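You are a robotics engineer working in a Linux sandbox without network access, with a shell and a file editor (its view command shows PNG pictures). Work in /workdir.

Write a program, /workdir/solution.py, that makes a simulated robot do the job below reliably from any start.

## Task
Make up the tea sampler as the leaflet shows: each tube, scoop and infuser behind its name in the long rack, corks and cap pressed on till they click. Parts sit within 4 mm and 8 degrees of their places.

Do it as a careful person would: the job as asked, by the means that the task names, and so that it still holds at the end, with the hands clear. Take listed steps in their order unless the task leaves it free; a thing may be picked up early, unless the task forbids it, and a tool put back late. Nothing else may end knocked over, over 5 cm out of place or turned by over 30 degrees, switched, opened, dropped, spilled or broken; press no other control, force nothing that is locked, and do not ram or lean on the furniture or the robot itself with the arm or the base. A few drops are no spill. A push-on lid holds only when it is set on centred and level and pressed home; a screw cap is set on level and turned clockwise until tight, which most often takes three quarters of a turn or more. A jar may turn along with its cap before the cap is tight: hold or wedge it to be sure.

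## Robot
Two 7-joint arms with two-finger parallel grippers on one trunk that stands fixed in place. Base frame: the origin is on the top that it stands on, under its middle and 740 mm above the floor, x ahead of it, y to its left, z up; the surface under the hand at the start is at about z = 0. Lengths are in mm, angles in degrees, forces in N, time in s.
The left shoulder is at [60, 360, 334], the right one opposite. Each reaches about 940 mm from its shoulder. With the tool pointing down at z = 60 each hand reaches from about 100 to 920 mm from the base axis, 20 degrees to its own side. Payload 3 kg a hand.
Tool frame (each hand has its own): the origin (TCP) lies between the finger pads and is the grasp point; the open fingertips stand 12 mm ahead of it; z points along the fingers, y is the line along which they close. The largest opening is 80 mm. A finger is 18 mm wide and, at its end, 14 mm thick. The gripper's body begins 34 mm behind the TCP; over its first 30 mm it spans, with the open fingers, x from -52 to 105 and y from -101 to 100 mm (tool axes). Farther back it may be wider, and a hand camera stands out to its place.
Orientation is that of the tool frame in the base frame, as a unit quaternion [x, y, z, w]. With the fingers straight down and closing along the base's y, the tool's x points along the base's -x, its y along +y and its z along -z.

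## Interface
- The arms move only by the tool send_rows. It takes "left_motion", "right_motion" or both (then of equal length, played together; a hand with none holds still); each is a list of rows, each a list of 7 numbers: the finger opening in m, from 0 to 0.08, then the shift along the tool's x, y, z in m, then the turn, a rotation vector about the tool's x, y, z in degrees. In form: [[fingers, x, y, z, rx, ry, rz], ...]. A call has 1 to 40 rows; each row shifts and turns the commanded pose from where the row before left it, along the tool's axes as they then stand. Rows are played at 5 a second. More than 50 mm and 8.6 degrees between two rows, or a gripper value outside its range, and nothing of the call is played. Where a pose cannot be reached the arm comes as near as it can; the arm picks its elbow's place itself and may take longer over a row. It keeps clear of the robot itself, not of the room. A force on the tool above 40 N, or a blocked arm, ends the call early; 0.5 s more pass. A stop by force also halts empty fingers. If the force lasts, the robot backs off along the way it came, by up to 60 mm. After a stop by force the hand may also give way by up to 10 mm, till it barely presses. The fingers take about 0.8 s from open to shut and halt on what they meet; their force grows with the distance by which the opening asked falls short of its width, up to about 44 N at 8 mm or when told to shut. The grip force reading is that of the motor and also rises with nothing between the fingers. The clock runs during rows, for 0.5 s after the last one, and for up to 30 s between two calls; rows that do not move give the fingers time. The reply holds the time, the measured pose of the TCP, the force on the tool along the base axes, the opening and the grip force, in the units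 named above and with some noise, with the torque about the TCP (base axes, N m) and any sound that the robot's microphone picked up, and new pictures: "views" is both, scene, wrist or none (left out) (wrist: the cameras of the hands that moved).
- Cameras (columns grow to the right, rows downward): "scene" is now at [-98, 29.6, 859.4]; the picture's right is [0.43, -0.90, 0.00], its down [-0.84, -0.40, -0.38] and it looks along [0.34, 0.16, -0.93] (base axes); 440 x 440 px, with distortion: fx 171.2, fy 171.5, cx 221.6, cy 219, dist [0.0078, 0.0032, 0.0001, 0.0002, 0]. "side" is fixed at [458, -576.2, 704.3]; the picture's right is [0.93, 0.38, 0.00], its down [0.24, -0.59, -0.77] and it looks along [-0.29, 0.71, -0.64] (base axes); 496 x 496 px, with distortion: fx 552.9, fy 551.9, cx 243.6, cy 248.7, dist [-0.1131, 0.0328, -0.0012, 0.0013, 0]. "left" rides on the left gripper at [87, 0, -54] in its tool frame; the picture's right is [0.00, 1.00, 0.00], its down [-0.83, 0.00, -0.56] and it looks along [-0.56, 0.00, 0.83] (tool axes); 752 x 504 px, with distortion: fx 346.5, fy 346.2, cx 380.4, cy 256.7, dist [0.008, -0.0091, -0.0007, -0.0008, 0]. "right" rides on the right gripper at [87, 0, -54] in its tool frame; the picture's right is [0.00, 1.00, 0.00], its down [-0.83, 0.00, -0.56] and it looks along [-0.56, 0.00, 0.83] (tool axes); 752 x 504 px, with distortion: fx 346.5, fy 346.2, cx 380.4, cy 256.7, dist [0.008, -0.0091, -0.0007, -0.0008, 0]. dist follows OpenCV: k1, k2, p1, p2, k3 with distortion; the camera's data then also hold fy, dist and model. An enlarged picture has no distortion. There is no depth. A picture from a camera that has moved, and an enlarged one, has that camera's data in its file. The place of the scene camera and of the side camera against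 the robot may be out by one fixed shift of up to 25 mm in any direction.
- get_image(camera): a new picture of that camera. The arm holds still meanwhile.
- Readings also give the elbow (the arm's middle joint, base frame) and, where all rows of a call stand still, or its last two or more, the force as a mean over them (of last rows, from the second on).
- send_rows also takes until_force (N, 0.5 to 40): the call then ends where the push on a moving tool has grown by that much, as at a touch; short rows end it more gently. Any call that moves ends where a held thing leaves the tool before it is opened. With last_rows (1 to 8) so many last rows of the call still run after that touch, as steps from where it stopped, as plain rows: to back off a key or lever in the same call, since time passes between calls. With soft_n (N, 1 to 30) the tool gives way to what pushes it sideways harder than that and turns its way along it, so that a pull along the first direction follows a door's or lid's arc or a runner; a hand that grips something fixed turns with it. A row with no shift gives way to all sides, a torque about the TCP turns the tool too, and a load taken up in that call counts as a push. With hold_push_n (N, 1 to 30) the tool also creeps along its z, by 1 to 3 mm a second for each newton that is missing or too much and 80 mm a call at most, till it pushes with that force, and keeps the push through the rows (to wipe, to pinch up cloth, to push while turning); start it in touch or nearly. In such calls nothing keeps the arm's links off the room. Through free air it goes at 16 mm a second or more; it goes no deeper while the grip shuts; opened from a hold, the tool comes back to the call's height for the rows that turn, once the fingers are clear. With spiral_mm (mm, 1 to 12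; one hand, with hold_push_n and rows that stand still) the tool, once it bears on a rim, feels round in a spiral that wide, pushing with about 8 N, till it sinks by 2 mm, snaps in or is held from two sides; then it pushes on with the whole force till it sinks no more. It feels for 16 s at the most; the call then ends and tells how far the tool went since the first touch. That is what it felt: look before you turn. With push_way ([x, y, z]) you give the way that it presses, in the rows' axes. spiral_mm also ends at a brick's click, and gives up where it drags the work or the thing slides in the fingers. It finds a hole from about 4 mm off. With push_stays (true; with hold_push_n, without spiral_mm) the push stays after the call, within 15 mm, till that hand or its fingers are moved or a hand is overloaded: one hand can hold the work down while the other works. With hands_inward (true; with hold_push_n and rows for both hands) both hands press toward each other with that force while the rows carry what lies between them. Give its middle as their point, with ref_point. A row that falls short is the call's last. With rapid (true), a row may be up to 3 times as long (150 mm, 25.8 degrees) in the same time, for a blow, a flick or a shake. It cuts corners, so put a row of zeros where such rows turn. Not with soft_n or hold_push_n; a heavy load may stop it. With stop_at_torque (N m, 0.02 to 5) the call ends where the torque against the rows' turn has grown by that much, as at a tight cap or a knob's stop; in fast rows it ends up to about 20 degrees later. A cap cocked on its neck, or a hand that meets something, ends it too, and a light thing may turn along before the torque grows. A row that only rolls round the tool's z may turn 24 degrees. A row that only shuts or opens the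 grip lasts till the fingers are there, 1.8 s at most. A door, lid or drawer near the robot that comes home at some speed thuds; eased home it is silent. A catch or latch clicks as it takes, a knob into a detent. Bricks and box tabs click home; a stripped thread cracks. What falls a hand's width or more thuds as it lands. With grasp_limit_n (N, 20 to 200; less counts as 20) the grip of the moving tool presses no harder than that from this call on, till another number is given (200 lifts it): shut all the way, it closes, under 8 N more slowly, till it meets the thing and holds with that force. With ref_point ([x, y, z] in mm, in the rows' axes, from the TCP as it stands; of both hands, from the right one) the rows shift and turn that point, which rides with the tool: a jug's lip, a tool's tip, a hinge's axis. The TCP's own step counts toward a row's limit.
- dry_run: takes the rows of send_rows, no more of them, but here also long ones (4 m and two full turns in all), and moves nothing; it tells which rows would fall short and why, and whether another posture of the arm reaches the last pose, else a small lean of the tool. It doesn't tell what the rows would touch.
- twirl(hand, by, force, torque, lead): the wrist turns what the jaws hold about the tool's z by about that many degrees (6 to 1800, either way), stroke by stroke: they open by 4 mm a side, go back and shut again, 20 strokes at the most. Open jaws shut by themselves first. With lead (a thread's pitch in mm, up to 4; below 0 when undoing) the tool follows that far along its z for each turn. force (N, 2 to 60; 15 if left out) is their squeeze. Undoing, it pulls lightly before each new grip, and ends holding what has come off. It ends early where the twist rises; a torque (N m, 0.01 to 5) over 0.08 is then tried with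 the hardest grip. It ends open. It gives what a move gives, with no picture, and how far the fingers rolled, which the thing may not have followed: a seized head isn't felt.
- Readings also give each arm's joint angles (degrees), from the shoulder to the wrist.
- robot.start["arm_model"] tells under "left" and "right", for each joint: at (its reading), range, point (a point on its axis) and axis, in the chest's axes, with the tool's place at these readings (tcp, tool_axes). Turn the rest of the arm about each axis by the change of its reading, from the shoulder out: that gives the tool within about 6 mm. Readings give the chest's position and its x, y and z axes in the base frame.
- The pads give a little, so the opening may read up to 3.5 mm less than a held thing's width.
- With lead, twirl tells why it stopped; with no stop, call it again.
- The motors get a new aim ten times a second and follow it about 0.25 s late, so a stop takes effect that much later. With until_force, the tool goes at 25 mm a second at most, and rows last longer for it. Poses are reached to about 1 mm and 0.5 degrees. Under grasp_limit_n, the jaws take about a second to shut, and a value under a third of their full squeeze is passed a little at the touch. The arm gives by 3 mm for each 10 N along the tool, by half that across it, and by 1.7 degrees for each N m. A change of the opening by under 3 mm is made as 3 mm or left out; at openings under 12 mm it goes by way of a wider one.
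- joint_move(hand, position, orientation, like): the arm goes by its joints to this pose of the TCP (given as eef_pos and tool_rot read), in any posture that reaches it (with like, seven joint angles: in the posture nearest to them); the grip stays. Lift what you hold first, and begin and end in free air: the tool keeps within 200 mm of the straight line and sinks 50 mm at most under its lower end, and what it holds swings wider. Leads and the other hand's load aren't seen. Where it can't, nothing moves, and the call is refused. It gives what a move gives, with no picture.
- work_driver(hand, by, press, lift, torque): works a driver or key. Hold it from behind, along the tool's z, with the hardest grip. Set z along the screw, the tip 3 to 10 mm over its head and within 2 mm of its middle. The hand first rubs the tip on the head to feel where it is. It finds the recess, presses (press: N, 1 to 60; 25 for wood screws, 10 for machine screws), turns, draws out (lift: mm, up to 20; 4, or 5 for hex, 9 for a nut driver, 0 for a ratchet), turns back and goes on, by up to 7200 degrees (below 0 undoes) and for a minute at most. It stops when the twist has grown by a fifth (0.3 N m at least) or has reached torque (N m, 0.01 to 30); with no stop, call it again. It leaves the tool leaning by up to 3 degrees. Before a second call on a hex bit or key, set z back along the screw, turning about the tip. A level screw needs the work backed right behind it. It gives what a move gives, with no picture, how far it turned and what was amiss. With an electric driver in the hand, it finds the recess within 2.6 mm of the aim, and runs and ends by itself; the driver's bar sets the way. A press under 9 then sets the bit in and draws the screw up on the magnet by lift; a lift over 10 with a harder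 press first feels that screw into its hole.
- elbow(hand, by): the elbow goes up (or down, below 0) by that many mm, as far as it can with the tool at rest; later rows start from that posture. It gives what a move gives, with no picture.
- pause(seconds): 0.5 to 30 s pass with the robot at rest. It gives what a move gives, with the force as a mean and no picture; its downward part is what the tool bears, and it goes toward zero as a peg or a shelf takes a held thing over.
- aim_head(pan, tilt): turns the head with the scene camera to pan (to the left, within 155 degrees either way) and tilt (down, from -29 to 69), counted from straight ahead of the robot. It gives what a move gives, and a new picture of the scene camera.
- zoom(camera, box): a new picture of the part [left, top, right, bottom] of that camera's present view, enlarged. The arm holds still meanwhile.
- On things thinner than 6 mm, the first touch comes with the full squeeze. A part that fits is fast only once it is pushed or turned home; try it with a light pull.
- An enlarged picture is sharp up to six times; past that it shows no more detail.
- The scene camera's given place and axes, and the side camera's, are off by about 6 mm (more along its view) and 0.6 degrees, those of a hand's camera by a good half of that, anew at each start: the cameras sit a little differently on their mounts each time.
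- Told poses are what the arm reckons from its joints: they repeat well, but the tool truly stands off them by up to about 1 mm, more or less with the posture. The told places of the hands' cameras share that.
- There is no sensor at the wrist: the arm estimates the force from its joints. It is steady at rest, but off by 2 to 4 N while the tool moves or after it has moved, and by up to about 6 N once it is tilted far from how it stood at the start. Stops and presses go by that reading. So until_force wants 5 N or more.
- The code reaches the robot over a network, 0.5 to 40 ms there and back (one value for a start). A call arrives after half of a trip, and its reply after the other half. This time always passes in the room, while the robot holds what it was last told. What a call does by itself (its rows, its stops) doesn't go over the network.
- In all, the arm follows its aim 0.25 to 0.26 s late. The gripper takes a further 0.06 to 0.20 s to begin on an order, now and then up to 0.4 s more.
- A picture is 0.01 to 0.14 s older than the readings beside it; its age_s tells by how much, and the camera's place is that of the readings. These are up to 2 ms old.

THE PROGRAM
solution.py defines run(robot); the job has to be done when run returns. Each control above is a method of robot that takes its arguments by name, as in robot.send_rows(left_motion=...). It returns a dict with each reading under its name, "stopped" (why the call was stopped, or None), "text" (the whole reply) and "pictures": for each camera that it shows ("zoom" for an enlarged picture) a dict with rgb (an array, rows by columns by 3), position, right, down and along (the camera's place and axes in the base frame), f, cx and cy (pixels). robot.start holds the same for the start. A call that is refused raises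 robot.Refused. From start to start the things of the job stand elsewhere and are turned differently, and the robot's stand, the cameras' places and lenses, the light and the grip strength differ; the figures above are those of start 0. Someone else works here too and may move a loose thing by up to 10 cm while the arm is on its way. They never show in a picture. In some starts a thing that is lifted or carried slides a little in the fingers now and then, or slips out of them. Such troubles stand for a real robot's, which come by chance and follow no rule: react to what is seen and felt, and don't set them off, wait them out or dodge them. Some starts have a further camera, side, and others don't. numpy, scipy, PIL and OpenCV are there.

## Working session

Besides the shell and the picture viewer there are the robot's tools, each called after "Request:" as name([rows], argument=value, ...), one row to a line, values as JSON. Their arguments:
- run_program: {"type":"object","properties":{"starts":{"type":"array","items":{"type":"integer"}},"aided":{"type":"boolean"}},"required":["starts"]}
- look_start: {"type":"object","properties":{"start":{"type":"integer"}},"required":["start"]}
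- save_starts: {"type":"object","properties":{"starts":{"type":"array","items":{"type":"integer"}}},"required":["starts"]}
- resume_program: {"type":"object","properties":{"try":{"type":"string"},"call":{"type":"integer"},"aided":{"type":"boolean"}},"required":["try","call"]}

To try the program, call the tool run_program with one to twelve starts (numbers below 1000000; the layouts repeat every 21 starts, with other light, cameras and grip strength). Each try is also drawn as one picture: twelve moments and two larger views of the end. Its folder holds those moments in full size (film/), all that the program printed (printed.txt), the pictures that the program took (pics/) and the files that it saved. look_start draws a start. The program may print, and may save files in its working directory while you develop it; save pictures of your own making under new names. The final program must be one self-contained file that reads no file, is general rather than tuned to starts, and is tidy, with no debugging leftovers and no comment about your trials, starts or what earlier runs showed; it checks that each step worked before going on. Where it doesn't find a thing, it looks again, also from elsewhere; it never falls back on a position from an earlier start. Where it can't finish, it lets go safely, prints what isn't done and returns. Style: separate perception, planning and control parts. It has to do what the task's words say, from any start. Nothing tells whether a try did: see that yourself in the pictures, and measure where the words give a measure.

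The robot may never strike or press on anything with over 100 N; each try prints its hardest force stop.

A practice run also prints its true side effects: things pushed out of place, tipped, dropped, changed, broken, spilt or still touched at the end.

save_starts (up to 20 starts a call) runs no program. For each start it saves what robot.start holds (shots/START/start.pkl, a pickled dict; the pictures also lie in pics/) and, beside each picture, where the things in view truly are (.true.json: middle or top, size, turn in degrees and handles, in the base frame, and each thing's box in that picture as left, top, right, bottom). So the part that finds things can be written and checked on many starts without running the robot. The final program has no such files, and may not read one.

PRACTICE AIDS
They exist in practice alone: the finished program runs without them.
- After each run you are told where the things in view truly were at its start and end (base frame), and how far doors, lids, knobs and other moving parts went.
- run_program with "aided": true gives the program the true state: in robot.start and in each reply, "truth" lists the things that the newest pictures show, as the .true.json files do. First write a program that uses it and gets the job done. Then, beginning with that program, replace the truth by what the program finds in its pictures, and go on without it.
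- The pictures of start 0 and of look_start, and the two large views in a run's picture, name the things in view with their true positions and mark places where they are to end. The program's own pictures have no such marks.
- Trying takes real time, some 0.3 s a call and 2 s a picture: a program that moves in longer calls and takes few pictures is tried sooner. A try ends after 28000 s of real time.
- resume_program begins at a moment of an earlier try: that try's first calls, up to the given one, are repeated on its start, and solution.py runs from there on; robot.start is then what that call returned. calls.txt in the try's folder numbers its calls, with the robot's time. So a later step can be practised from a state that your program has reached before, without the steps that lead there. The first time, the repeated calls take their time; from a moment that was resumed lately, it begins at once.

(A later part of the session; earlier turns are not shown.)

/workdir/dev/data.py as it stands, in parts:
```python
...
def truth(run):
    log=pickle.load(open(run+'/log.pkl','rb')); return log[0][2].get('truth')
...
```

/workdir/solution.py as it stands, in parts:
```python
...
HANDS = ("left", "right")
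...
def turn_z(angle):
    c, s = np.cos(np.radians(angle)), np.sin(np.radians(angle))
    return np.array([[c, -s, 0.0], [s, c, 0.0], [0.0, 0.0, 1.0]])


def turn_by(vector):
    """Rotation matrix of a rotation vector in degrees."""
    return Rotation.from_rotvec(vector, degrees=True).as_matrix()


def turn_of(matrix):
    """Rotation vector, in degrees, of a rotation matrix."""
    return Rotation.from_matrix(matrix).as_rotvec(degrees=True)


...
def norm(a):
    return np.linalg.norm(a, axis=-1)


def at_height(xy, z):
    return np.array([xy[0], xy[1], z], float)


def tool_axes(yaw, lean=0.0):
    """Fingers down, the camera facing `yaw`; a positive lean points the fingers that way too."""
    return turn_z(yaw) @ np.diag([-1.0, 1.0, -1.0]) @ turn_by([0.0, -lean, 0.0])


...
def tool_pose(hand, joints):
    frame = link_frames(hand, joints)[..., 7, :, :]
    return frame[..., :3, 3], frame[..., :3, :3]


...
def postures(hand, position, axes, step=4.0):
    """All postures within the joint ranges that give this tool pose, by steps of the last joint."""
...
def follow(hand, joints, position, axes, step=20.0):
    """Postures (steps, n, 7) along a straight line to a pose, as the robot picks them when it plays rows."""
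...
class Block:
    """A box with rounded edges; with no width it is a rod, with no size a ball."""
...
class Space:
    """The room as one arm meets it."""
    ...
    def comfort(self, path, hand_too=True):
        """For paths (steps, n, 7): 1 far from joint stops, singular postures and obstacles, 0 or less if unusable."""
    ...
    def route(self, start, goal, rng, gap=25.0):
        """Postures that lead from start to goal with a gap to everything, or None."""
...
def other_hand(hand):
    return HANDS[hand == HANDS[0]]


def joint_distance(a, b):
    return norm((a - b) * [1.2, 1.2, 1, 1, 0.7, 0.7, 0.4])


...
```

```bash
cd /workdir; cat dev/src/30_arm.py dev/src/35_route.py
```

```text
# ======================================================================== planning: the arms

# The left arm is the mirror image of the right one. Joint angles are the robot's readings.
SHOULDER = np.array([60.0, -360.0, 334.0])
MIRROR = {"left": np.array([1.0, -1.0, 1.0]), "right": np.ones(3)}
UPPER_ARM, FOREARM, ELBOW_OFFSET, WRIST_OFFSET, WRIST_TO_TCP = 316.0, 384.0, 82.5, 88.0, 207.0
LINKS = [(0, 0, 0), (0, 0, -1), (0, UPPER_ARM, 1), (ELBOW_OFFSET, 0, 1),
         (-ELBOW_OFFSET, FOREARM, -1), (0, 0, 1), (WRIST_OFFSET, 0, 1)]  # offset, length, quarter twists
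JOINT_SIGN = np.array([1, 1, 1, -1, 1, -1, 1])
JOINT_ZERO = np.array([0, 0, 0, 0, 0, 180, 0])
JOINT_LOW = np.array([-164.0, -99, -164, 6, -164, -33, -209])
JOINT_HIGH = np.array([164.0, 99, 164, 174, 164, 179, 119])

# Balls (link, x, y, z, radius) that cover an arm; link 7 is the tool.
BALLS = np.array(
    [(0, 0, 0, -170, 56), (0, 0, 0, -130, 56), (0, 0, -20, -85, 56), (0, 0, -50, -45, 56), (0, 0, -74, 0, 56),
     (0, 0, -30, 0, 56), (1, 0, 0, 30, 56), (1, 0, 0, 74, 56), (1, 0, -45, 50, 56), (1, 0, -85, 20, 56),
     (1, 0, -130, 0, 56), (1, 0, -170, 0, 56), (2, 0, 0, -100, 56), (2, 15, 10, -65, 56), (2, 50, 35, -30, 55),
     (2, 82, 56, 0, 56), (2, 82, 20, 0, 56), (3, 0, 0, 20, 56), (3, 0, 0, 56, 56), (3, -45, 35, 35, 55),
     (3, -75, 70, 8, 56), (3, -82, 105, 0, 56), (4, 0, 0, -225, 56), (4, 0, 15, -195, 52), (4, 0, 55, -165, 38),
     (4, 0, 78, -130, 32), (4, 0, 88, -95, 32), (4, 0, 92, -60, 35), (4, 0, 82, 0, 50), (4, 0, 35, 0, 50),
     (5, 0, 0, 8, 50), (5, 45, 10, 3, 50), (5, 88, -10, 0, 46), (5, 88, 38, 0, 46), (6, 0, 0, 68, 46)]
    + [(7, 0, y, z, 27) for y in (-80, -40, 0, 40, 80) for z in (-56, -88)]
    + [(7, 0, -70, -122, 24), (7, 0, 70, -122, 24), (7, -36, 0, -60, 26), (7, 90, 0, -58, 22), (7, 55, 0, -78, 14),
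       (7, 0, -50, -20, 16), (7, 0, 50, -20, 16), (7, 0, -47, 3, 11), (7, 0, 47, 3, 11)], float)
BALL_LINK = BALLS[:, 0].astype(int)
ON_TOOL = BALL_LINK == 7
SELF_PAIRS = np.array([(i, j) for i, a in enumerate(BALL_LINK) for j, b in enumerate(BALL_LINK)
                       if (a <= 1 and b >= 4 and j > 23) or (a in (2, 3) and b == 7) or (a == 4 and b == 7)]).T


def link_frames(hand, joints):
    """Frames (..., 8, 4, 4) of the seven links and the tool."""
    q = np.radians(np.asarray(joints, float) * JOINT_SIGN + JOINT_ZERO)
    frame = np.broadcast_to(np.eye(4), q.shape[:-1] + (4, 4)).copy()
    frame[..., :3, 3] = SHOULDER
    frames = []
    for i, (offset, length, sa) in enumerate(LINKS):
        ca, c, s = 1 - abs(sa), np.cos(q[..., i]), np.sin(q[..., i])
        step = np.zeros_like(frame)
        step[..., 0, 0], step[..., 0, 1] = c, -s
        step[..., 1, 0], step[..., 1, 1] = s * ca, c * ca
        step[..., 2, 0], step[..., 2, 1] = s * sa, c * sa
        step[..., 1:3, 2] = -sa, ca
        step[..., 3] = offset, -sa * length, ca * length, 1
        frame = frame @ step
        frames.append(frame)
    to_tool = np.diag([-1.0, -MIRROR[hand][1], 1.0, 1.0])
    to_tool[2, 3] = WRIST_TO_TCP
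    frames = np.stack(frames + [frame @ to_tool], -3)
    frames[..., :3, :] *= MIRROR[hand][:, None]
    return frames


def tool_pose(hand, joints):
    frame = link_frames(hand, joints)[..., 7, :, :]
    return frame[..., :3, 3], frame[..., :3, :3]


def ball_centres(frames):
    own = frames[..., BALL_LINK, :3, :]
    return (own[..., :3] @ BALLS[:, 1:4, None])[..., 0] + own[..., 3]


def postures(hand, position, axes, step=4.0):
    """All postures within the joint ranges that give this tool pose, by steps of the last joint."""
    flip = MIRROR[hand]
    position, axes = position * flip, axes * flip[:, None] * flip
    q7 = np.radians(np.arange(JOINT_LOW[6] + 1, JOINT_HIGH[6], step))
    x6 = np.outer(-np.cos(q7), axes[:, 0]) + np.outer(np.sin(q7), axes[:, 1])
    z6 = np.cross(axes[:, 2], x6)
    span = SHOULDER - (position - WRIST_TO_TCP * axes[:, 2] - WRIST_OFFSET * x6)
    d = norm(span)
    back = span / d[:, None]
    upper, fore = np.hypot(UPPER_ARM, ELBOW_OFFSET), np.hypot(FOREARM, ELBOW_OFFSET)
    e1 = z6 - dot(back, z6)[:, None] * back
    with np.errstate(invalid="ignore", divide="ignore"):
        at_shoulder = np.arccos((d * d + upper ** 2 - fore ** 2) / (2 * d * upper)) + np.arctan(ELBOW_OFFSET / UPPER_ARM)
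        at_wrist = np.arccos((d * d + fore ** 2 - upper ** 2) / (2 * d * fore)) + np.arctan(ELBOW_OFFSET / FOREARM)
        swivel = np.arccos(-dot(back, z6) / np.tan(at_wrist) / norm(e1))[:, None]
        e1 = e1 / norm(e1)[:, None]
    a, b = at_shoulder[:, None], at_wrist[:, None]
    found = []
    for side in (1, -1):
        out = np.cos(swivel) * e1 + side * np.sin(swivel) * np.cross(back, e1)
        z5 = -np.cos(b) * back - np.sin(b) * out
        z3, x3 = -np.cos(a) * back + np.sin(a) * out, -np.sin(a) * back - np.cos(a) * out
        z4, x5 = np.cross(x3, z3), np.cross(z5, z6)
        q5 = np.arctan2(-dot(x5, z4), dot(x5, np.cross(z5, z4)))
        q6 = (1.5 * np.pi - np.arctan2(dot(x6, z5), dot(x6, x5))) % (2 * np.pi) - np.pi / 2
        for facing in (1, -1):
            q1 = np.arctan2(facing * z3[:, 1], facing * z3[:, 0])
            q2 = facing * np.arccos(np.clip(z3[:, 2], -1, 1))
            z2 = np.stack([-np.sin(q1), np.cos(q1), 0 * q1], -1)
            q3 = np.arctan2(dot(x3, z2), dot(x3, np.cross(z2, z3)))
            found.append(np.stack([q1, q2, q3, at_shoulder + at_wrist, q5, q6, q7], -1))
    found = np.degrees(np.concatenate(found))
    return found[joint_margin(found) >= 0]


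def joint_margin(joints):
    return np.minimum(joints - JOINT_LOW, JOINT_HIGH - joints).min(-1)


def jacobian(hand, frames):
    """Tool speed (m, rad) for each radian of a joint."""
    axis = frames[..., :7, :3, 2] * (JOINT_SIGN * MIRROR[hand][1])[:, None]
    lever = (frames[..., 7:, :3, 3] - frames[..., :7, :3, 3]) / 1000
    return np.concatenate([np.cross(axis, lever), axis], -1).swapaxes(-1, -2)


def least_step(jac, error):
    gram = jac @ jac.swapaxes(-1, -2) + 1e-5 * np.eye(jac.shape[-2])
    return np.degrees(jac.swapaxes(-1, -2) @ np.linalg.solve(gram, error[..., None]))[..., 0]


def follow(hand, joints, position, axes, step=20.0):
    """Postures (steps, n, 7) along a straight line to a pose, as the robot picks them when it plays rows."""
    joints = np.atleast_2d(joints).astype(float)
    start, start_axes = tool_pose(hand, joints[0])
    turn = turn_of(axes @ start_axes.T)
    count = int(max(norm(position - start) / step, norm(turn) / 6)) + 1
    path = []
    for t in np.linspace(0, 1, count + 1)[1:]:
        aim, aim_axes = start + t * (position - start), turn_by(t * turn) @ start_axes
        for _ in range(2):
            frames = link_frames(hand, joints)
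            twist = np.cross(frames[:, 7, :3, :3].swapaxes(1, 2), aim_axes.T).sum(1) / 2
            error = np.concatenate([(aim - frames[:, 7, :3, 3]) / 1000, twist], -1)
            joints = joints + least_step(jacobian(hand, frames), error)
        path.append(joints)


@dataclass
class Block:
    """A box with rounded edges; with no width it is a rod, with no size a ball."""
    centre: np.ndarray
    half: tuple
    axes: np.ndarray = field(default_factory=lambda: np.eye(3))
    radius: float = 0.0

    def distance(self, points):
        inside = np.abs((points - self.centre) @ self.axes) - self.half
        return norm(np.maximum(inside, 0)) + np.minimum(inside.max(-1), 0) - self.radius


def post(xy, low, high, radius):
    """An upright cylinder, as a rod with a rounded top."""
    top = high - 0.4 * radius
    return Block(at_height(xy, (low + top) / 2), (0, 0, max(top - low, 0) / 2), radius=radius)


ROBOT_BLOCKS = (
    [Block(np.array([60.0, y, 65]), (0, 0, 65), radius=62) for y in (-360, 360)]
    + [Block(np.array([60.0, y, 0]), (0, 0, 10), radius=78) for y in (-360, 360)]
    + [Block(np.array([-25.0, y, 20]), (40, 60, 40), radius=32) for y in (-360, 360)]
    + [Block(np.array([0.0, 0, 0]), (0, 0, 40), radius=52), Block(np.array([-15.0, 0, 85]), (82, 26, 10), radius=6),
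       Block(np.array([-60.0, 0, 475]), (12, 8, 385), turn_by([0, -8.5, 0]), 10),
       Block(np.array([-110.0, 0, 860]), (0, 0, 0), radius=90)])


# ======================================================================== planning: postures and routes

@dataclass
class Load:
    """What a hand carries: balls (x, y, z, radius) and its upward axis in the tool frame, and the tilt it bears."""
    balls: np.ndarray
    axis: np.ndarray
    tilt: float


class Space:
    """The room as one arm meets it."""
    WRIST_SLACK = 22.0  # the balls of forearm and hand overlap before the real links touch

    def __init__(self, hand, other_joints, blocks, load=None):
        self.hand, self.load = hand, load
        self.blocks = blocks
        self.other = ball_centres(link_frames(other_hand(hand), other_joints))

    def clearance(self, joints, hand_too=True):
        """Least gap of each posture to the robot itself and the room; `hand_too` tests the hand against the room."""
        joints = np.atleast_2d(joints)
        frames = link_frames(self.hand, joints)
        centres, radius = ball_centres(frames), BALLS[:, 4]
        i, j = SELF_PAIRS
        slack = self.WRIST_SLACK * (BALL_LINK[i] == 4)
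        gap = (norm(centres[:, i] - centres[:, j]) - radius[i] - radius[j] + slack).min(1)
        moving = BALL_LINK >= 2
        centres, radius, on_tool = centres[:, moving], radius[moving], ON_TOOL[moving]
        if self.load and hand_too:
            carried = self.load.balls[:, :3] @ frames[:, 7, :3, :3].swapaxes(1, 2) + frames[:, 7:, :3, 3]
            centres, radius = np.concatenate([centres, carried], 1), np.r_[radius, self.load.balls[:, 3]]
        squares = dot(centres, centres)[..., None] + dot(self.other, self.other) - 2 * centres @ self.other.T
        gap = np.minimum(gap, (np.sqrt(np.maximum(squares, 0)) - radius[:, None] - BALLS[:, 4]).min((1, 2)) - 15)
        if not hand_too:
            centres, radius = centres[:, ~on_tool], radius[~on_tool]
        for block in ROBOT_BLOCKS + self.blocks:
            gap = np.minimum(gap, (block.distance(centres) - radius).min(1))
        return gap

    def comfort(self, path, hand_too=True):
        """For paths (steps, n, 7): 1 far from joint stops, singular postures and obstacles, 0 or less if unusable."""
        flat = path.reshape(-1, 7)
        jac = jacobian(self.hand, link_frames(self.hand, flat)) * np.array([1, 1, 1, 0.3, 0.3, 0.3])[:, None]
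        agility = np.sqrt(np.maximum(np.linalg.eigvalsh(jac @ jac.swapaxes(1, 2))[:, 0], 0))
        marks = np.minimum.reduce([(joint_margin(flat) - 1) / 14, (agility - 0.012) / 0.05,
                                   (self.clearance(flat, hand_too) - 5) / 35])
        return np.minimum(marks, 1).reshape(path.shape[:-1]).min(0)

    def tilt(self, joints):
        return np.degrees(np.arccos(np.clip((tool_pose(self.hand, joints)[1] @ self.load.axis)[..., 2], -1, 1)))

    def levelled(self, joints):
        """The nearest posture that holds the load upright."""
        for _ in range(6):
            frames = link_frames(self.hand, joints)
            twist = np.cross(frames[7, :3, :3] @ self.load.axis, UP)
            joints = joints + least_step(jacobian(self.hand, frames)[3:5], twist[:2])
            joints = np.clip(joints, JOINT_LOW + 3, JOINT_HIGH - 3)
        return joints

    def leg(self, a, b, need, depth=3):
        """Postures that lead from a to b by straight joint moves, or None. `need(joints)` is the gap to keep."""
        line = np.linspace(a, b, int(np.abs(b - a).max() / 2.5) + 3)
        tcp = tool_pose(self.hand, line)[0]
        tipped = self.load and self.tilt(line).max() > self.load.tilt
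        swings = (norm(tcp - np.linspace(tcp[0], tcp[-1], len(tcp))).max() > 130
                  or tcp[:, 2].min() < min(tcp[0, 2], tcp[-1, 2]) - 35)
        if not tipped and not swings:
            return [b] if (self.clearance(line) >= need(line)).all() else None
        if depth == 0:
            return None
        middle = self.levelled((a + b) / 2) if tipped else (a + b) / 2
        first = self.leg(a, middle, need, depth - 1)
        second = first and self.leg(middle, b, need, depth - 1)
        return second and first + second

    def route(self, start, goal, rng, gap=25.0):
        """Postures that lead from start to goal with a gap to everything, or None."""
        ends = np.array([start, goal])
        end_gaps = self.clearance(ends) - 3

        def need(line):
            away = np.abs(line[:, None] - ends).max(-1)
            return np.minimum((end_gaps + 0.5 * np.maximum(away - 6, 0)).min(1), gap)

        found = self.leg(start, goal, need)
        for count in (150, 600, 1500):
            found = found or self.search(np.concatenate([ends, self.stopovers(ends, count, gap, rng)]), need)
        return found

    def stopovers(self, ends, count, gap, rng):
        """Free postures scattered around the line between two postures, and close around each."""
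        t = np.clip(rng.uniform(-0.3, 1.3, (3 * count, 1)), 0, 1)
        spread = rng.uniform(5, 25 + count / 15, (3 * count, 1))
        joints = ends[0] + t * (ends[1] - ends[0]) + spread * rng.normal(size=(3 * count, 7))
        joints = np.clip(joints, JOINT_LOW + 4, JOINT_HIGH - 4)
        if self.load:
            joints = np.array([self.levelled(q) for q in joints])
            joints = joints[self.tilt(joints) < self.load.tilt / 2]
        return joints[self.clearance(joints) > gap + 5][:count]

    def search(self, nodes, need):
        """Shortest route from node 0 to node 1; legs are only tested once a candidate route uses them."""
        length = norm((nodes[:, None] - nodes) * [1.2, 1.2, 1, 1, 0.6, 0.6, 0.3])
        cost, legs = 20 + length * (1 + length / 200), {}
        for _ in range(120):
            total, before = dijkstra(cost, indices=0, return_predecessors=True)
            if total[1] > 1e5:
                return None
            chain = [1]
            while chain[0] != 0:
                chain.insert(0, before[chain[0]])
            steps = list(zip(chain, chain[1:]))
            for a, b in steps:
                if (a, b) not in legs:
                    legs[a, b] = self.leg(nodes[a], nodes[b], need)
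                if legs[a, b] is None:
                    cost[a, b] = cost[b, a] = 1e6
            if all(legs[step] for step in steps):
                return [q for step in steps for q in legs[step]]
        return None


def other_hand(hand):
    return HANDS[hand == HANDS[0]]


def joint_distance(a, b):
    return norm((a - b) * [1.2, 1.2, 1, 1, 0.7, 0.7, 0.4])
```

```bash
cd /workdir; cat dev/collect.py dev/data.py dev/log.py dev/util.py dev/mont.py
```

```text
PARK=np.array([-70.,-15,0,125,0,70,-20])
class Rig:
    def __init__(s,robot):
        s.robot=robot; s.r=robot.start; s.rng=np.random.default_rng(0)
        s.blocks=[Block(np.array([300.,0,0]),(600,1500,125)),Block(np.array([700.,0,0]),(200,1500,270)),Block(np.array([300.,-1100,0]),(600,450,270)),Block(np.array([860.,0,0]),(200,1500,1500))]
    def q(s,h): return np.array(s.r[h+'_joint angles'])
    def space(s,h): return Space(h,s.q(other_hand(h)),s.blocks)
    def line(s,h,p):
        p0=np.array(s.r[h+'_eef_pos']); R=Rotation.from_quat(s.r[h+'_tool_rot']).as_matrix(); n=int(norm(p-p0)/40)+1
        s.r=s.robot.send_rows(**{h+'_motion':[[.08,*map(float,R.T@(p-p0)/n/1000),0,0,0]]*n})
    def to(s,h,q):
        path=s.space(h).route(s.q(h),q,s.rng)
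        if not path: print('no route'); return False
        for w in path:
            p,R=tool_pose(h,w)
            try: s.r=s.robot.joint_move(hand=h,position=p.tolist(),orientation=Rotation.from_matrix(R).as_quat().tolist(),like=w.tolist())
            except s.robot.Refused: return False
            if s.r['stopped']: return False
        return True
    def look(s,h,target,yaw,off,dist):
        R=tool_axes(yaw,off-34.3); p=np.array(target)-R@np.array([-.563,0,.826])*dist-R@np.array([87,0,-54.])
        Q=postures(h,p,R)
        if not len(Q): return
        c=s.space(h).comfort(Q[None])
        if c.max()<.25: return
        k=np.argmax(np.where(c>.25,c-joint_distance(Q,s.q(h))/150,-99))
        if s.to(h,Q[k]): s.robot.get_image(camera=h)
def run(robot):
    g=Rig(robot); rack=[t for t in robot.start['truth'] if 'rack' in t['name']][0]; c=np.array(rack['centre'])
    for h in HANDS:
        p=np.array(g.r[h+'_eef_pos']); g.line(h,np.array([min(p[0],500),p[1],380]))
    for h in HANDS: g.to(h,PARK)
    robot.tag='scene'; robot.get_image(camera='scene'); robot.zoom(camera='scene',box=[100,100,340,340])
    for h in HANDS:
        sg=1 if h=='left' else -1
        robot.tag='survey'
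        for y in (c[1]+sg*350,c[1]+sg*80): g.look(h,[300,y,0],0,0,450)
        robot.tag='calib'
        for yaw,off,d in [(0,10,260),(-90*sg,20,280),(-45*sg,34,300),(0,34,260),(45*sg,5,330),(90*sg,10,290),(180,25,300)]:
            g.look(h,at_height(c,42),yaw,off,d)
        g.to(h,PARK)
import pickle, glob, os, json, cv2, numpy as np
def shots(run):
    """yield (index, tag, camera, picture dict, last readings)"""
    log=pickle.load(open(run+'/log.pkl','rb'))
    files=sorted(glob.glob(run+'/pics/*.png')); byn={}
    metas=[(f,json.load(open(f[:-4]+'.json'))) for f in files]
    last=None; k=0; out=[]
    for i,(n,a,r,t) in enumerate(log):
        if 'left_eef_pos' in r: last=r
        for cam,p in r['pics'].items():
            for j,(f,m) in enumerate(metas):
                if f.endswith('_'+cam+'.png') and np.allclose(m['position'],p['position']) and m.get('age_s')==p.get('age_s') and m['f']==p['f'] and m['cx']==p['cx']:
                    metas.pop(j); pic=dict(p); pic['file']=f
                    out.append((i,t,a.get('camera',cam),pic,last)); break
    return out
def withrgb(p):
    p=dict(p); p['rgb']=cv2.imread(p['file'])[:,:,::-1].copy(); return p
def truth(run):
    log=pickle.load(open(run+'/log.pkl','rb')); return log[0][2].get('truth')
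def src(*names):
    return ''.join(open(f).read() for f in sorted(glob.glob('/workdir/dev/src/*.py')) if not names or any(os.path.basename(f).startswith(n) for n in names))
def views(G,run,hand,tags=None,mount=np.zeros(6)):
    out=[]
    for i,t,c,p,r in shots(run):
        if c==hand and (tags is None or t in tags):
            v=G['View'](withrgb(p),np.array(r[c+'_eef_pos']),mount); v.index=i; v.tag=t; v.file=p['file']; v.r=r; out.append(v)
    return out
def draw(view,outlines,centre=None,half=60,size=400,gain=1.0):
    uv=[view.project(o.points if hasattr(o,'points') else o) for o in outlines]
    c=np.concatenate(uv).mean(0) if centre is None else view.project(centre)
    s=size/(2*half); M=np.array([[s,0,size/2-s*c[0]],[0,s,size/2-s*c[1]]])
    im=cv2.warpAffine(np.clip(view.rgb*gain,0,255).astype(np.uint8)[:,:,::-1].copy(),M,(size,size),flags=cv2.INTER_CUBIC)
    for k,U in enumerate(uv):
        for u in U: cv2.circle(im,tuple(np.round(((u-c)*s+size/2)*4).astype(int).tolist()),5,[(0,255,0),(255,0,255),(255,255,0)][k%3],-1,cv2.LINE_AA,2)
    return im


# ---- development logging
import pickle as _pk, time as _tm, os as _os
class _Spy:
    def __init__(s, robot):
        s._r = robot; s.Refused = robot.Refused; s.start = robot.start; s.log = []
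        s._keep('start', {}, robot.start)
    def _keep(s, name, k, r):
        d = {a: b for a, b in r.items() if a != 'pictures'}
        d['pics'] = {c: {a: b for a, b in p.items() if a != 'rgb'} for c, p in r.get('pictures', {}).items()}
        s.log.append((name, k, d, getattr(s, 'tag', None)))
    def __getattr__(s, name):
        if name.startswith('_') or name == 'tag': raise AttributeError(name)
        f = getattr(s._r, name)
        def call(**k):
            try: r = f(**k)
            except s.Refused as e:
                print('   REFUSED', name, e); s.log.append((name, k, {'refused': str(e), 'pics': {}}, None)); raise
            s._keep(name, k, r)
            if r.get('stopped'): print('   stopped', len(s.log) - 1, name, r['stopped'])
            return r
        return call
_run = run
def run(robot):
    spy = _Spy(robot); t = _tm.time(); c = _tm.process_time()
    try: _run(spy)
    finally:
        _pk.dump(spy.log, open('log.pkl', 'wb')); print('real', round(_tm.time() - t), 'cpu', round(_tm.process_time() - c))
import json, cv2, numpy as np
def load(f):
    f=f[:-4] if f.endswith('.png') else f
    d=json.load(open(f+'.json')); d={k:(np.array(v) if isinstance(v,list) else v) for k,v in d.items()}
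    d['rgb']=cv2.imread(f+'.png')[:,:,::-1].copy(); return d
def proj(pic,P):
    d=np.asarray(P,float)-pic['position']; z=d@pic['along']; x=d@pic['right']/z; y=d@pic['down']/z
    k=pic.get('dist',np.zeros(5)); r2=x*x+y*y; g=1+k[0]*r2+k[1]*r2*r2
    xd=x*g+2*k[2]*x*y+k[3]*(r2+2*x*x); yd=y*g+k[2]*(r2+2*y*y)+2*k[3]*x*y
    return np.stack([pic['cx']+pic['f']*xd,pic['cy']+pic.get('fy',pic['f'])*yd],-1)
def ortho(pic,o,ex,ey,xr,yr,s=5,grid=10,gain=1.0):
    xs=np.arange(xr[0],xr[1],1/s); ys=np.arange(yr[1],yr[0],-1/s)
    P=np.array(o)+xs[None,:,None]*np.array(ex)+ys[:,None,None]*np.array(ey)
    uv=proj(pic,P).astype(np.float32); im=cv2.remap(pic['rgb'][:,:,::-1].copy(),uv[...,0],uv[...,1],cv2.INTER_CUBIC)
    im=np.clip(im*gain,0,255).astype(np.uint8); ov=im.copy()
    if grid:
      for x in range(int(np.ceil(xr[0]/grid))*grid,int(xr[1]),grid):
        u=int(round((x-xr[0])*s)); cv2.line(ov,(u,0),(u,im.shape[0]),(255,255,0),1); cv2.putText(im,str(x),(u-8,12),0,.35,(0,255,0),1)
      for y in range(int(np.ceil(yr[0]/grid))*grid,int(yr[1]),grid):
        v=int(round((yr[1]-y)*s)); cv2.line(ov,(0,v),(im.shape[1],v),(255,255,0),1); cv2.putText(im,str(y),(0,v+4),0,.35,(0,255,0),1)
    return cv2.addWeighted(im,.75,ov,.25,0)
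import sys, cv2, numpy as np
def montage(ims, cols, out, h=None):
    h = h or max(i.shape[0] for i in ims)
    ims=[cv2.resize(i,(int(i.shape[1]*h/i.shape[0]),h),interpolation=cv2.INTER_CUBIC if h>i.shape[0] else cv2.INTER_AREA) for i in ims]
    w=max(i.shape[1] for i in ims)
    ims=[np.pad(i,((0,0),(0,w-i.shape[1]),(0,0))) for i in ims]
    while len(ims)%cols: ims.append(np.zeros_like(ims[0]))
    cv2.imwrite(out,np.vstack([np.hstack(ims[i:i+cols]) for i in range(0,len(ims),cols)]))
if __name__=='__main__':
    out,cols,h=sys.argv[1],int(sys.argv[2]),int(sys.argv[3])
    ims=[]
    for f in sys.argv[4:]:
        i=cv2.imread(f); 
        p=f.split('/'); cv2.putText(i,(p[1][:16]+' ' if len(p)>2 else '')+p[-1][:-4],(5,15),0,.5,(0,255,0),1); ims.append(i)
    montage(ims,cols,out,h)
```

View /workdir/start0/pics/000_scene.png

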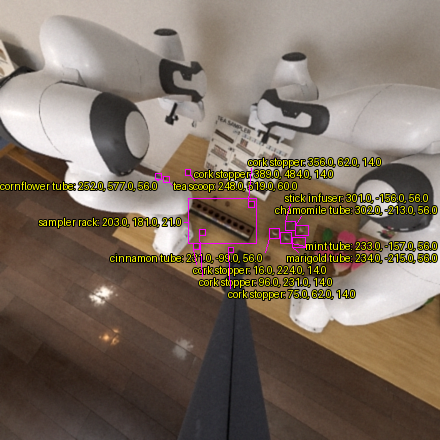

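View /workdir/start0/pics/000_side.png

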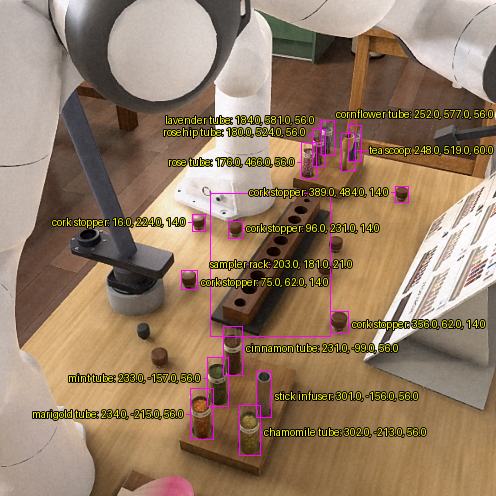

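```bash
cd /workdir; python3 -c "
import sys; sys.path.insert(0,'dev')
from data import *
for t in truth('runs/006_start1'): print(t)
"; ls runs; ls runs/006_start1 runs/006_start1/pics | head -60; ls shots/1 shots/1/pics
```

```text
{'name': 'sampler rack', 'centre': [266.0, 0.0, 21.0], 'size': [376.0, 90.0, 42.0], 'yaw': -90.0, 'tilt': 0, 'foot_top_z': [0.0, 42.0]}
{'name': 'mint tube', 'centre': [314.0, -340.0, 56.0], 'size': [27.0, 27.0, 100.0], 'yaw': -103.0, 'tilt': 0, 'foot_top_z': [6.0, 106.0]}
{'name': 'rose tube', 'centre': [309.0, 265.0, 56.0], 'size': [27.0, 27.0, 100.0], 'yaw': -89.0, 'tilt': 0, 'foot_top_z': [6.0, 106.0]}
{'name': 'chamomile tube', 'centre': [392.0, -382.0, 56.0], 'size': [27.0, 27.0, 100.0], 'yaw': -79.0, 'tilt': 0, 'foot_top_z': [6.0, 106.0]}
{'name': 'lavender tube', 'centre': [330.0, 379.0, 56.0], 'size': [27.0, 27.0, 100.0], 'yaw': -115.0, 'tilt': 0, 'foot_top_z': [6.0, 106.0]}
{'name': 'marigold tube', 'centre': [326.0, -397.0, 56.0], 'size': [27.0, 27.0, 100.0], 'yaw': -55.0, 'tilt': 0, 'foot_top_z': [6.0, 106.0]}
{'name': 'cornflower tube', 'centre': [397.0, 367.0, 56.0], 'size': [27.0, 27.0, 100.0], 'yaw': -91.0, 'tilt': 0, 'foot_top_z': [6.0, 106.0]}
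{'name': 'rosehip tube', 'centre': [320.0, 322.0, 56.0], 'size': [27.0, 27.0, 100.0], 'yaw': -104.0, 'tilt': 0, 'foot_top_z': [6.0, 106.0]}
{'name': 'cinnamon tube', 'centre': [302.0, -283.0, 56.0], 'size': [27.0, 27.0, 100.0], 'yaw': -94.0, 'tilt': 0, 'foot_top_z': [6.0, 106.0]}
{'name': 'tea scoop', 'centre': [387.0, 310.0, 60.0], 'size': [27.0, 27.0, 108.0], 'yaw': -101.0, 'tilt': 0, 'foot_top_z': [6.0, 114.0]}
{'name': 'stick infuser', 'centre': [380.0, -326.0, 56.0], 'size': [19.0, 18.0, 100.0], 'yaw': -78.0, 'tilt': 0, 'foot_top_z': [6.0, 106.0]}
{'name': 'cork stopper', 'centre': [227.0, 302.0, 14.0], 'size': [27.0, 27.0, 27.0], 'yaw': -173.0, 'tilt': 0, 'foot_top_z': [0.0, 27.0]}
{'name': 'cork stopper', 'centre': [467.0, 384.0, 14.0], 'size': [27.0, 27.0, 27.0], 'yaw': 87.0, 'tilt': 0, 'foot_top_z': [0.0, 27.0]}
{'name': 'cork stopper', 'centre': [394.0, 151.0, 14.0], 'size': [27.0, 27.0, 27.0], 'yaw': -130.0, 'tilt': 0, 'foot_top_z': [0.0, 27.0]}
{'name': 'cork stopper', 'centre': [80.0, 136.0, 14.0], 'size': [27.0, 27.0, 27.0], 'yaw': 129.0, 'tilt': 0, 'foot_top_z': [0.0, 27.0]}
{'name': 'cork stopper', 'centre': [146.0, 147.0, 14.0], 'size': [27.0, 27.0, 27.0], 'yaw': 110.0, 'tilt': 0, 'foot_top_z': [0.0, 27.0]}
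002_start20
003_start0
004_start2
005_start0
005_start1
005_start2
006_start0
006_start1
006_start11
006_start19
006_start3
006_start4
006_start7
006_start8
runs/006_start1:
calls.txt
film
film.png
log.pkl
pics
printed.txt
solution.py

runs/006_start1/pics:
000_left.json
000_left.png
000_right.json
000_right.png
000_scene.json
000_scene.png
000_side.json
000_side.png
007_scene.json
007_scene.png
008_zoom.json
008_zoom.png
010_left.json
010_left.png
012_left.json
012_left.png
015_left.json
015_left.png
017_left.json
017_left.png
019_left.json
019_left.png
022_left.json
022_left.png
024_left.json
024_left.png
026_left.json
026_left.png
029_left.json
029_left.png
035_right.json
035_right.png
037_right.json
037_right.png
040_right.json
040_right.png
042_right.json
042_right.png
044_right.json
044_right.png
047_right.json
047_right.png
049_right.json
049_right.png
051_right.json
051_right.png
054_right.json
054_right.png
shots/1:
pics
start.pkl

shots/1/pics:
000_left.json
000_left.png
000_left.true.json
000_right.json
000_right.png
000_right.true.json
000_scene.json
000_scene.png
000_scene.true.json
000_side.json
000_side.png
000_side.true.json
```

```bash
cd /workdir; cat > dev/t_base.py <<'EOF'
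PARK=np.array([-70.,-15,0,125,0,70,-20])
class Rig:
    def __init__(s,robot):
        s.robot=robot; s.r=robot.start; s.rng=np.random.default_rng(0); s.open={h:80. for h in HANDS}
        s.blocks=[Block(np.array([300.,0,0]),(600,1500,125)),Block(np.array([720.,0,0]),(200,1500,270)),Block(np.array([860.,0,0]),(200,1500,1500))]
    def q(s,h): return np.array(s.r[h+'_joint angles'])
    def pose(s,h): return np.array(s.r[h+'_eef_pos']),Rotation.from_quat(s.r[h+'_tool_rot']).as_matrix()
    def force(s,h): return np.array(s.r[h+'_ft_force'])
    def space(s,h): return Space(h,s.q(other_hand(h)),s.blocks)
    def line(s,h,p,R=None,o=None,step=40,still=0,**k):
        p0,R0=s.pose(h); R=R0 if R is None else R
        if o is not None: s.open[h]=o
        t=turn_of(R0.T@R); n=int(max(norm(p-p0)/step,norm(t)/7))+1
        rows=[[s.open[h]/1000,*map(float,(R0@turn_by(t*i/n)).T@(p-p0)/n/1000),*map(float,t/n)] for i in range(n)]
        rows+=[[s.open[h]/1000,0,0,0,0,0,0]]*still
        s.r=s.robot.send_rows(**{h+'_motion':rows},**k)
        p1,R1=s.pose(h); return p1-p,turn_of(R1@R.T)
    def grip(s,h,o,**k):
        s.open[h]=o; s.r=s.robot.send_rows(**{h+'_motion':[[o/1000,0,0,0,0,0,0]]*2},**k)
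    def to(s,h,q):
        path=s.space(h).route(s.q(h),q,s.rng)
        if not path: print('no route'); return False
        for w in path:
            p,R=tool_pose(h,w)
            try: s.r=s.robot.joint_move(hand=h,position=p.tolist(),orientation=Rotation.from_matrix(R).as_quat().tolist(),like=w.tolist())
            except s.robot.Refused: return False
            if s.r['stopped']: return False
        return True
    def above(s,h,p,yaws,z=240):
        best=None
        for yaw in yaws:
            R=tool_axes(yaw); Q=postures(h,at_height(p,z),R)
            if not len(Q): continue
            path=follow(h,Q,p,R); c=s.space(h).comfort(path,False) if 0 else Space(h,s.q(other_hand(h)),[]).comfort(path,False)
            m=c-joint_distance(Q,s.q(h))/300; k=m.argmax()
            if best is None or m[k]>best[0]: best=m[k],Q[k],R,c[k],yaw
        print('  above',p.round(),'yaw',best[4],'comfort',best[3].round(2)); s.to(h,best[1]); return best[2]
    def say(s,h,tag):
        p,R=s.pose(h); print(tag,p.round(1),'F',s.force(h),'M',s.r[h+'_moment'],'w',s.r[h+'_width'],s.r[h+'_finger_force'],{k:v for k,v in s.r.items() if 'sound' in k or 'heard' in k})
    def park(s):
        for h in HANDS:
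            p=s.pose(h)[0]; s.line(h,np.array([min(p[0],500),p[1],380]))
        for h in HANDS: s.to(h,PARK)
np.set_printoptions(precision=2,suppress=True)
EOF
cat > dev/t1.py <<'EOF'
def run(robot):
    g=Rig(robot); T=robot.start['truth']; th=lambda n:[t for t in T if n in t['name']]
    rack=th('rack')[0]; c=np.array(rack['centre']); ry=rack['yaw']
    hole=lambda n: at_height(c,0)+turn_z(ry)@[HOLES[n][0],0,0]
    g.park(); h='right'
    p=at_height(th('mint')[0]['centre'],96)
    R=g.above(h,p,[90,-90])
    robot.tag='pre'
    print('err',*g.line(h,at_height(p,190),R,o=48,views='wrist'))
    print('err',*g.line(h,at_height(p,135),R,views='wrist'))
    for i in range(3): print('err again',*g.line(h,at_height(p,135),R))
    print('err',*g.line(h,p,R,step=15,views='wrist'))
    g.say(h,'down')
    robot.tag='held'
    g.grip(h,0,views='wrist'); g.say(h,'grip'); print(g.r['text'])
    print('err',*g.line(h,at_height(p,240),R,step=25,views='wrist')); g.say(h,'lift')
    H=hole('mint')
    R=g.above(h,at_height(H,96),[90,-90])
    robot.tag='over'
    print('err',*g.line(h,at_height(H,140),R,views='wrist',still=2)); g.say(h,'over')
    for d in ([0,0],[1,0],[2,0],[3,0],[-2,0],[-3,0],[0,2],[0,3],[0,-2],[0,-3],[0,0]):
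        P=H+[*d,0]
        g.line(h,at_height(P,137),R,still=2); e=g.line(h,at_height(P,137),R,still=2); f0=g.force(h)
        e2=g.line(h,at_height(P,118),R,step=3,until_force=8)
        print(d,'pre',e[0],f0,'post',e2[0],e2[1],g.force(h),g.r[h+'_moment'])
        g.line(h,at_height(g.pose(h)[0],137),step=10)
    g.line(h,at_height(H,137),R,still=2)
    g.line(h,at_height(H,90),R,step=4,until_force=8,views='wrist'); g.say(h,'bottom'); print(g.r['text'])
    g.grip(h,48,views='wrist'); g.say(h,'open')
    g.line(h,at_height(H,240),R,views='wrist')
    p=at_height([146,147],19)
    R=g.above(h,p,[90,-90]); robot.tag='cork'
    g.line(h,at_height(p,100),R,views='wrist')
    g.line(h,at_height(p,22),R,step=20,views='wrist')
    g.grip(h,0,views='wrist'); g.say(h,'cork grip')
    g.line(h,at_height(p,240),R,views='wrist')
    R=g.above(h,at_height(H,110),[90,-90]); robot.tag='corking'
    g.line(h,at_height(H,135),R,still=2); print(*g.line(h,at_height(H,135),R,still=2,views='wrist'))
    for z in np.arange(128,108,-1.5):
        g.line(h,at_height(H,z),R,still=2); g.say(h,'z%.1f'%z); 
        if g.r['stopped'] or 'click' in g.r['text']: print(g.r['text'])
        if g.r['stopped'] or g.force(h)[2]>30: break
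    g.grip(h,48,views='wrist'); g.say(h,'open')
    g.line(h,at_height(H,160),R,views='wrist')
    g.line(h,at_height(H,240),R,views='wrist')
EOF
cat dev/src/*.py dev/t_base.py dev/t1.py dev/log.py > solution.py
```

```text
(no output)
```

Request:
run_program(starts=[1], aided=true)

```text
start 1: the program ran to its end; ended at 120 s after 91 calls; force stops 0; side effects: none; picture: runs/007_start1/film.png
truly, at the start (base frame, mm): sampler rack middle [266.0, 0.0, 21.0], turned -90.0 degrees; mint tube middle [314.0, -340.0, 56.0], turned -103.0 degrees; rose tube middle [309.0, 265.0, 56.0], turned -89.0 degrees; chamomile tube middle [392.0, -382.0, 56.0], turned -79.0 degrees; lavender tube middle [330.0, 379.0, 56.0], turned -115.0 degrees; marigold tube middle [326.0, -397.0, 56.0], turned -55.0 degrees; cornflower tube middle [397.0, 367.0, 56.0], turned -91.0 degrees; rosehip tube middle [320.0, 322.0, 56.0], turned -104.0 degrees; cinnamon tube middle [302.0, -283.0, 56.0], turned -94.0 degrees; tea scoop middle [387.0, 310.0, 60.0], turned -101.0 degrees; stick infuser middle [380.0, -326.0, 56.0], turned -78.0 degrees; cork stopper middle [227.0, 302.0, 14.0], turned -173.0 degrees; cork stopper middle [467.0, 384.0, 14.0], turned 87.0 degrees; cork stopper middle [394.0, 151.0, 14.0], turned -130.0 degrees; cork stopper middle [80.0, 136.0, 14.0], turned 129.0 degrees; cork stopper middle [146.0, 147.0, 14.0], turned 110.0 degrees
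truly, at the end (base frame, mm): sampler rack middle [266.0, 0.0, 21.0], turned -90.0 degrees; mint tube middle [314.0, -340.0, 56.0], turned -103.0 degrees; rose tube middle [309.0, 265.0, 56.0], turned -89.0 degrees; chamomile tube middle [392.0, -382.0, 56.0], turned -79.0 degrees; lavender tube middle [330.0, 379.0, 56.0], turned -115.0 degrees; marigold tube middle [326.0, -397.0, 56.0], turned -55.0 degrees; cornflower tube middle [397.0, 367.0, 56.0], turned -91.0 degrees; rosehip tube middle [320.0, 322.0, 56.0], turned -104.0 degrees; cinnamon tube middle [302.0, -283.0, 56.0], turned -94.0 degrees; tea scoop middle [387.0, 310.0, 60.0], turned -101.0 degrees; stick infuser middle [380.0, -326.0, 56.0], turned -78.0 degrees; cork stopper middle [227.0, 302.0, 14.0], turned -173.0 degrees; cork stopper middle [467.0, 384.0, 14.0], turned 87.0 degrees; cork stopper middle [394.0, 151.0, 14.0], turned -130.0 degrees; cork stopper middle [80.0, 136.0, 14.0], turned 129.0 degrees; cork stopper middle [267.0, 126.0, 40.0], turned 108.0 degrees
1.5  0.   0.9] post [-0.9 -0.1  0.2] [-0.41  0.24  0.  ] [-1.4  2.   1.7] [0.21, -0.1, 0.06]
bottom [266.2 126.7  90.4] F [-3.2  0.8  0.3] M [0.09, -0.33, 0.23] w 0.0 25.4 {}
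time_s: 87.0
left_eef_pos: [222.2, 806.3, 399.9]
left_tool_rot: [-0.421, 0.907, -0.002, 0.0]
left_ft_force: [0.3, 0.2, 0.8]
left_moment: [-0.13, 0.1, 0.0]
left_width: 80.0
left_finger_force: 0.1
left_joint angles: [-69.2, -14.9, -0.7, 124.9, -0.1, 70.2, -20.1]
left_elbow: [58.0, 359.0, 660.9]
right_eef_pos: [266.2, 126.7, 90.4]
right_tool_rot: [0.707, -0.707, 0.001, -0.003]
right_ft_force: [-3.2, 0.8, 0.3]
right_moment: [0.09, -0.33, 0.23]
right_width: 0.0
right_finger_force: 25.4
right_joint angles: [-58.8, -34.6, 128.5, 128.6, 46.2, 37.5, -54.2]
right_elbow: [-0.0, -137.0, 565.0]
right joints allow a turn about the tool's z of: [90.0, -170.0]
chest position: [-0.0, 0.0, 334.1]
chest axes: [[1.0, 0.0, 0.0], [0.0, 1.0, 0.0], [0.0, 0.0, 1.0]]
head pan, tilt: [0.6, 66.4]
open [266.2 126.6  90.4] F [-2.9  0.8  0.4] M [0.08, -0.3, 0.24] w 48.2 0.0 {}
  above [146. 147.  19.] yaw 90 comfort 1.0
cork grip [146.6 147.1  21.9] F [-2.3  0.5  0.2] M [0.05, -0.18, 0.16] w 25.9 32.8 {}
  above [266. 126. 110.] yaw 90 comfort 1.0
[-0.1  0.4  0. ] [-0.32  0.    0.4 ]
z128.0 [266.  126.3 128.4] F [-1.1 -1.1  1.2] M [0.19, -0.08, 0.03] w 25.9 32.0 {}
z126.5 [265.9 126.  126.1] F [-1.4  0.   1.5] M [0.01, -0.08, 0.16] w 25.9 33.2 {}
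z125.0 [266.  125.6 124.7] F [-0.9 -0.2  1.1] M [0.03, 0.05, 0.12] w 25.9 32.7 {}
z123.5 [266.2 126.2 124.2] F [-1.3 -0.4  0.2] M [0.14, -0.06, 0.13] w 25.9 33.0 {}
z122.0 [266.2 126.3 122.1] F [-1.5  0.  -0.1] M [0.17, -0.32, -0.04] w 25.9 33.2 {}
z120.5 [266.2 125.4 120. ] F [-2.8  1.5 -0.4] M [-0.05, -0.27, 0.04] w 25.9 32.9 {}
z119.0 [265.2 126.2 119. ] F [-1.5  1.1  0.6] M [0.09, -0.09, -0.04] w 25.9 33.2 {}
z117.5 [266.6 125.9 117.6] F [-1.6  0.2  1. ] M [-0.06, -0.14, 0.02] w 25.9 32.5 {}
z116.0 [265.4 126.  115.9] F [-0.9 -0.6 -0.7] M [0.07, 0.01, 0.03] w 25.9 32.8 {}
z114.5 [266.4 126.1 114.8] F [ 0.  -0.7 -0.5] M [0.39, 0.11, -0.11] w 25.9 33.2 {}
z113.0 [265.4 126.  113. ] F [0.1 0.5 1.4] M [0.31, -0.08, 0.05] w 25.9 33.1 {}
z111.5 [266.4 126.  111. ] F [-1.6  0.8  0.7] M [0.04, -0.26, 0.13] w 25.9 33.0 {}
z110.0 [266.4 126.  109.8] F [-1.9  0.5  0.1] M [0.08, -0.35, 0.21] w 25.9 32.8 {}
z108.5 [265.4 126.  109. ] F [-1.   0.6 -0.1] M [0.14, 0.01, 0.08] w 25.9 33.0 {}
open [265.4 126.  109. ] F [-1.3  0.4 -0.1] M [0.17, -0.02, 0.09] w 47.9 0.1 {}
real 131 cpu 1
```

```bash
cd /workdir; head -60 runs/007_start1/printed.txt; ls runs/007_start1/pics | grep png
```

```text
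  above [ 314. -340.   96.] yaw -90 comfort -0.23
err [ 0.1 -0.1 16. ] [ 0.  0. -0.]
err [ 0.2  0.  70.7] [ 0.  0. -0.]
err again [ 0.2  0.  70.7] [ 0.  0. -0.]
err again [ 0.2  0.  70.7] [ 0.  0. -0.]
err again [ 0.2  0.  70.7] [ 0.  0. -0.]
err [  0.2   0.  109.7] [ 0.  0. -0.]
down [ 314.2 -340.   205.7] F [-1.6 -0.8  0.7] M [0.11, -0.01, 0.0] w 48.0 0.0 {}
grip [ 314.2 -340.   205.7] F [-1.8 -0.8  0.6] M [0.11, -0.03, 0.0] w 0.0 25.9 {}
time_s: 20.2
left_eef_pos: [222.3, 806.3, 399.9]
left_tool_rot: [-0.421, 0.907, -0.002, 0.0]
left_ft_force: [0.1, 0.3, 1.0]
left_mean force: [0.1, 0.3, 0.86]
left_moment: [-0.15, 0.08, -0.01]
left_width: 80.0
left_finger_force: 0.0
left_joint angles: [-69.3, -14.9, -0.7, 124.9, -0.1, 70.2, -20.1]
left_elbow: [58.0, 359.0, 660.9]
right_eef_pos: [314.2, -340.0, 205.7]
right_tool_rot: [0.707, 0.707, 0.0, 0.0]
right_ft_force: [-1.8, -0.8, 0.6]
right_mean force: [-1.6, -0.76, 0.82]
right_moment: [0.11, -0.03, 0.0]
right_width: 0.0
right_finger_force: 25.9
right_joint angles: [-44.0, -73.9, 61.7, 173.6, 60.2, 77.0, 51.8]
right_elbow: [-100.1, -105.1, 459.1]
right joints allow a turn about the tool's z of: [0.0, -260.0]
chest position: [-0.0, 0.0, 334.1]
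chest axes: [[1.0, 0.0, 0.0], [0.0, 1.0, 0.0], [0.0, 0.0, 1.0]]
head pan, tilt: [0.6, 66.4]
err [ 0.  -0.1  0.7] [ 0.   -0.16 -0.  ]
lift [ 314.  -340.1  240.7] F [-1.1  1.  -1. ] M [0.03, -0.04, -0.16] w 0.0 26.1 {}
  above [266. 126.  96.] yaw 90 comfort 0.97
err [ 0.3 -0.1 -0.2] [ 0.08  0.08 -0.4 ]
over [266.3 125.9 139.8] F [-0.3  1.4  0.1] M [0.09, -0.03, 0.05] w 0.0 25.7 {}
[0, 0] pre [0.3 0.2 0.5] [-0.7  1.5  0.6] post [ 0.4 -0.5 -1.1] [-0.24 -0.24  0.  ] [-0.8 -0.3  1.5] [0.29, -0.09, 0.09]
[1, 0] pre [-0.1  0.4  0.2] [-2.6  2.1 -1.4] post [-0.3 -0.5 -0.6] [-0.16 -0.16  0.  ] [ 0.8  1.8 -0.1] [-0.15, 0.15, 0.15]
[2, 0] pre [ 0.6  0.4 -0.1] [1.3 0.6 0.9] post [-0.3 -0.7  0. ] [-0.16  0.    0.  ] [-0.6  0.3 -0.6] [0.22, -0.13, 0.19]
[3, 0] pre [0.5 0.3 0. ] [-0.2  0.3  0.4] post [-0.8 -0.5  0.1] [-0.16  0.    0.  ] [1.3 1.8 1.9] [-0.18, 0.08, 0.28]
[-2, 0] pre [ 0.2 -0.2 -0.1] [ 0.9 -0.5 -0.9] post [-0.6 -0.2  0.1] [-0.08 -0.08  0.  ] [-1.7 -1.9  1.6] [0.41, -0.26, 0.15]
[-3, 0] pre [ 0.2 -0.2  0.4] [-1.2  0.  -0.3] post [ 0.1 -0.1 -0.5] [-0.   -0.16 -0.16] [-0.9  0.7  3. ] [-0.01, -0.09, 0.19]
[0, 2] pre [0.3 0.1 0.2] [-0.5  0.6  0. ] post [-0.2  0.1 -0.5] [-0.16  0.   -0.16] [-0.8 -0.5  0.6] [0.23, -0.22, 0.19]
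[0, 3] pre [ 0.1 -0.2  0.7] [ 0.2 -0.1  0.3] post [-0.2  0.5  0.1] [-0.08  0.08  0.  ] [-1.1  1.1  1.5] [-0.07, -0.1, 0.21]
[0, -2] pre [ 0.3 -1.   0. ] [-1.2  1.8  0.5] post [0.5 0.  0.1] [-0.08  0.08  0.  ] [-1.7  0.8  0.7] [-0.01, -0.12, 0.15]
[0, -3] pre [ 0.3  0.3 -0.4] [ 0.2  1.7 -1.5] post [-0.1  0.3 -0.3] [ 0.16 -0.32  0.  ] [-1.9  1.  -1.4] [0.16, -0.11, 0.07]
[0, 0] pre [-0.1  0.1 -0.1] [-1.5  0.   0.9] post [-0.9 -0.1  0.2] [-0.41  0.24  0.  ] [-1.4  2.   1.7] [0.21, -0.1, 0.06]
bottom [266.2 126.7  90.4] F [-3.2  0.8  0.3] M [0.09, -0.33, 0.23] w 0.0 25.4 {}
time_s: 87.0
left_eef_pos: [222.2, 806.3, 399.9]
left_tool_rot: [-0.421, 0.907, -0.002, 0.0]
left_ft_force: [0.3, 0.2, 0.8]
left_moment: [-0.13, 0.1, 0.0]
left_width: 80.0
left_finger_force: 0.1
left_joint angles: [-69.2, -14.9, -0.7, 124.9, -0.1, 70.2, -20.1]
left_elbow: [58.0, 359.0, 660.9]
right_eef_pos: [266.2, 126.7, 90.4]
right_tool_rot: [0.707, -0.707, 0.001, -0.003]
000_left.png
000_right.png
000_scene.png
000_side.png
010_right.png
011_right.png
016_right.png
017_right.png
018_right.png
022_right.png
079_right.png
081_right.png
082_right.png
084_right.png
086_right.png
087_right.png
088_right.png
092_right.png
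110_right.png
111_right.png
112_right.png
```

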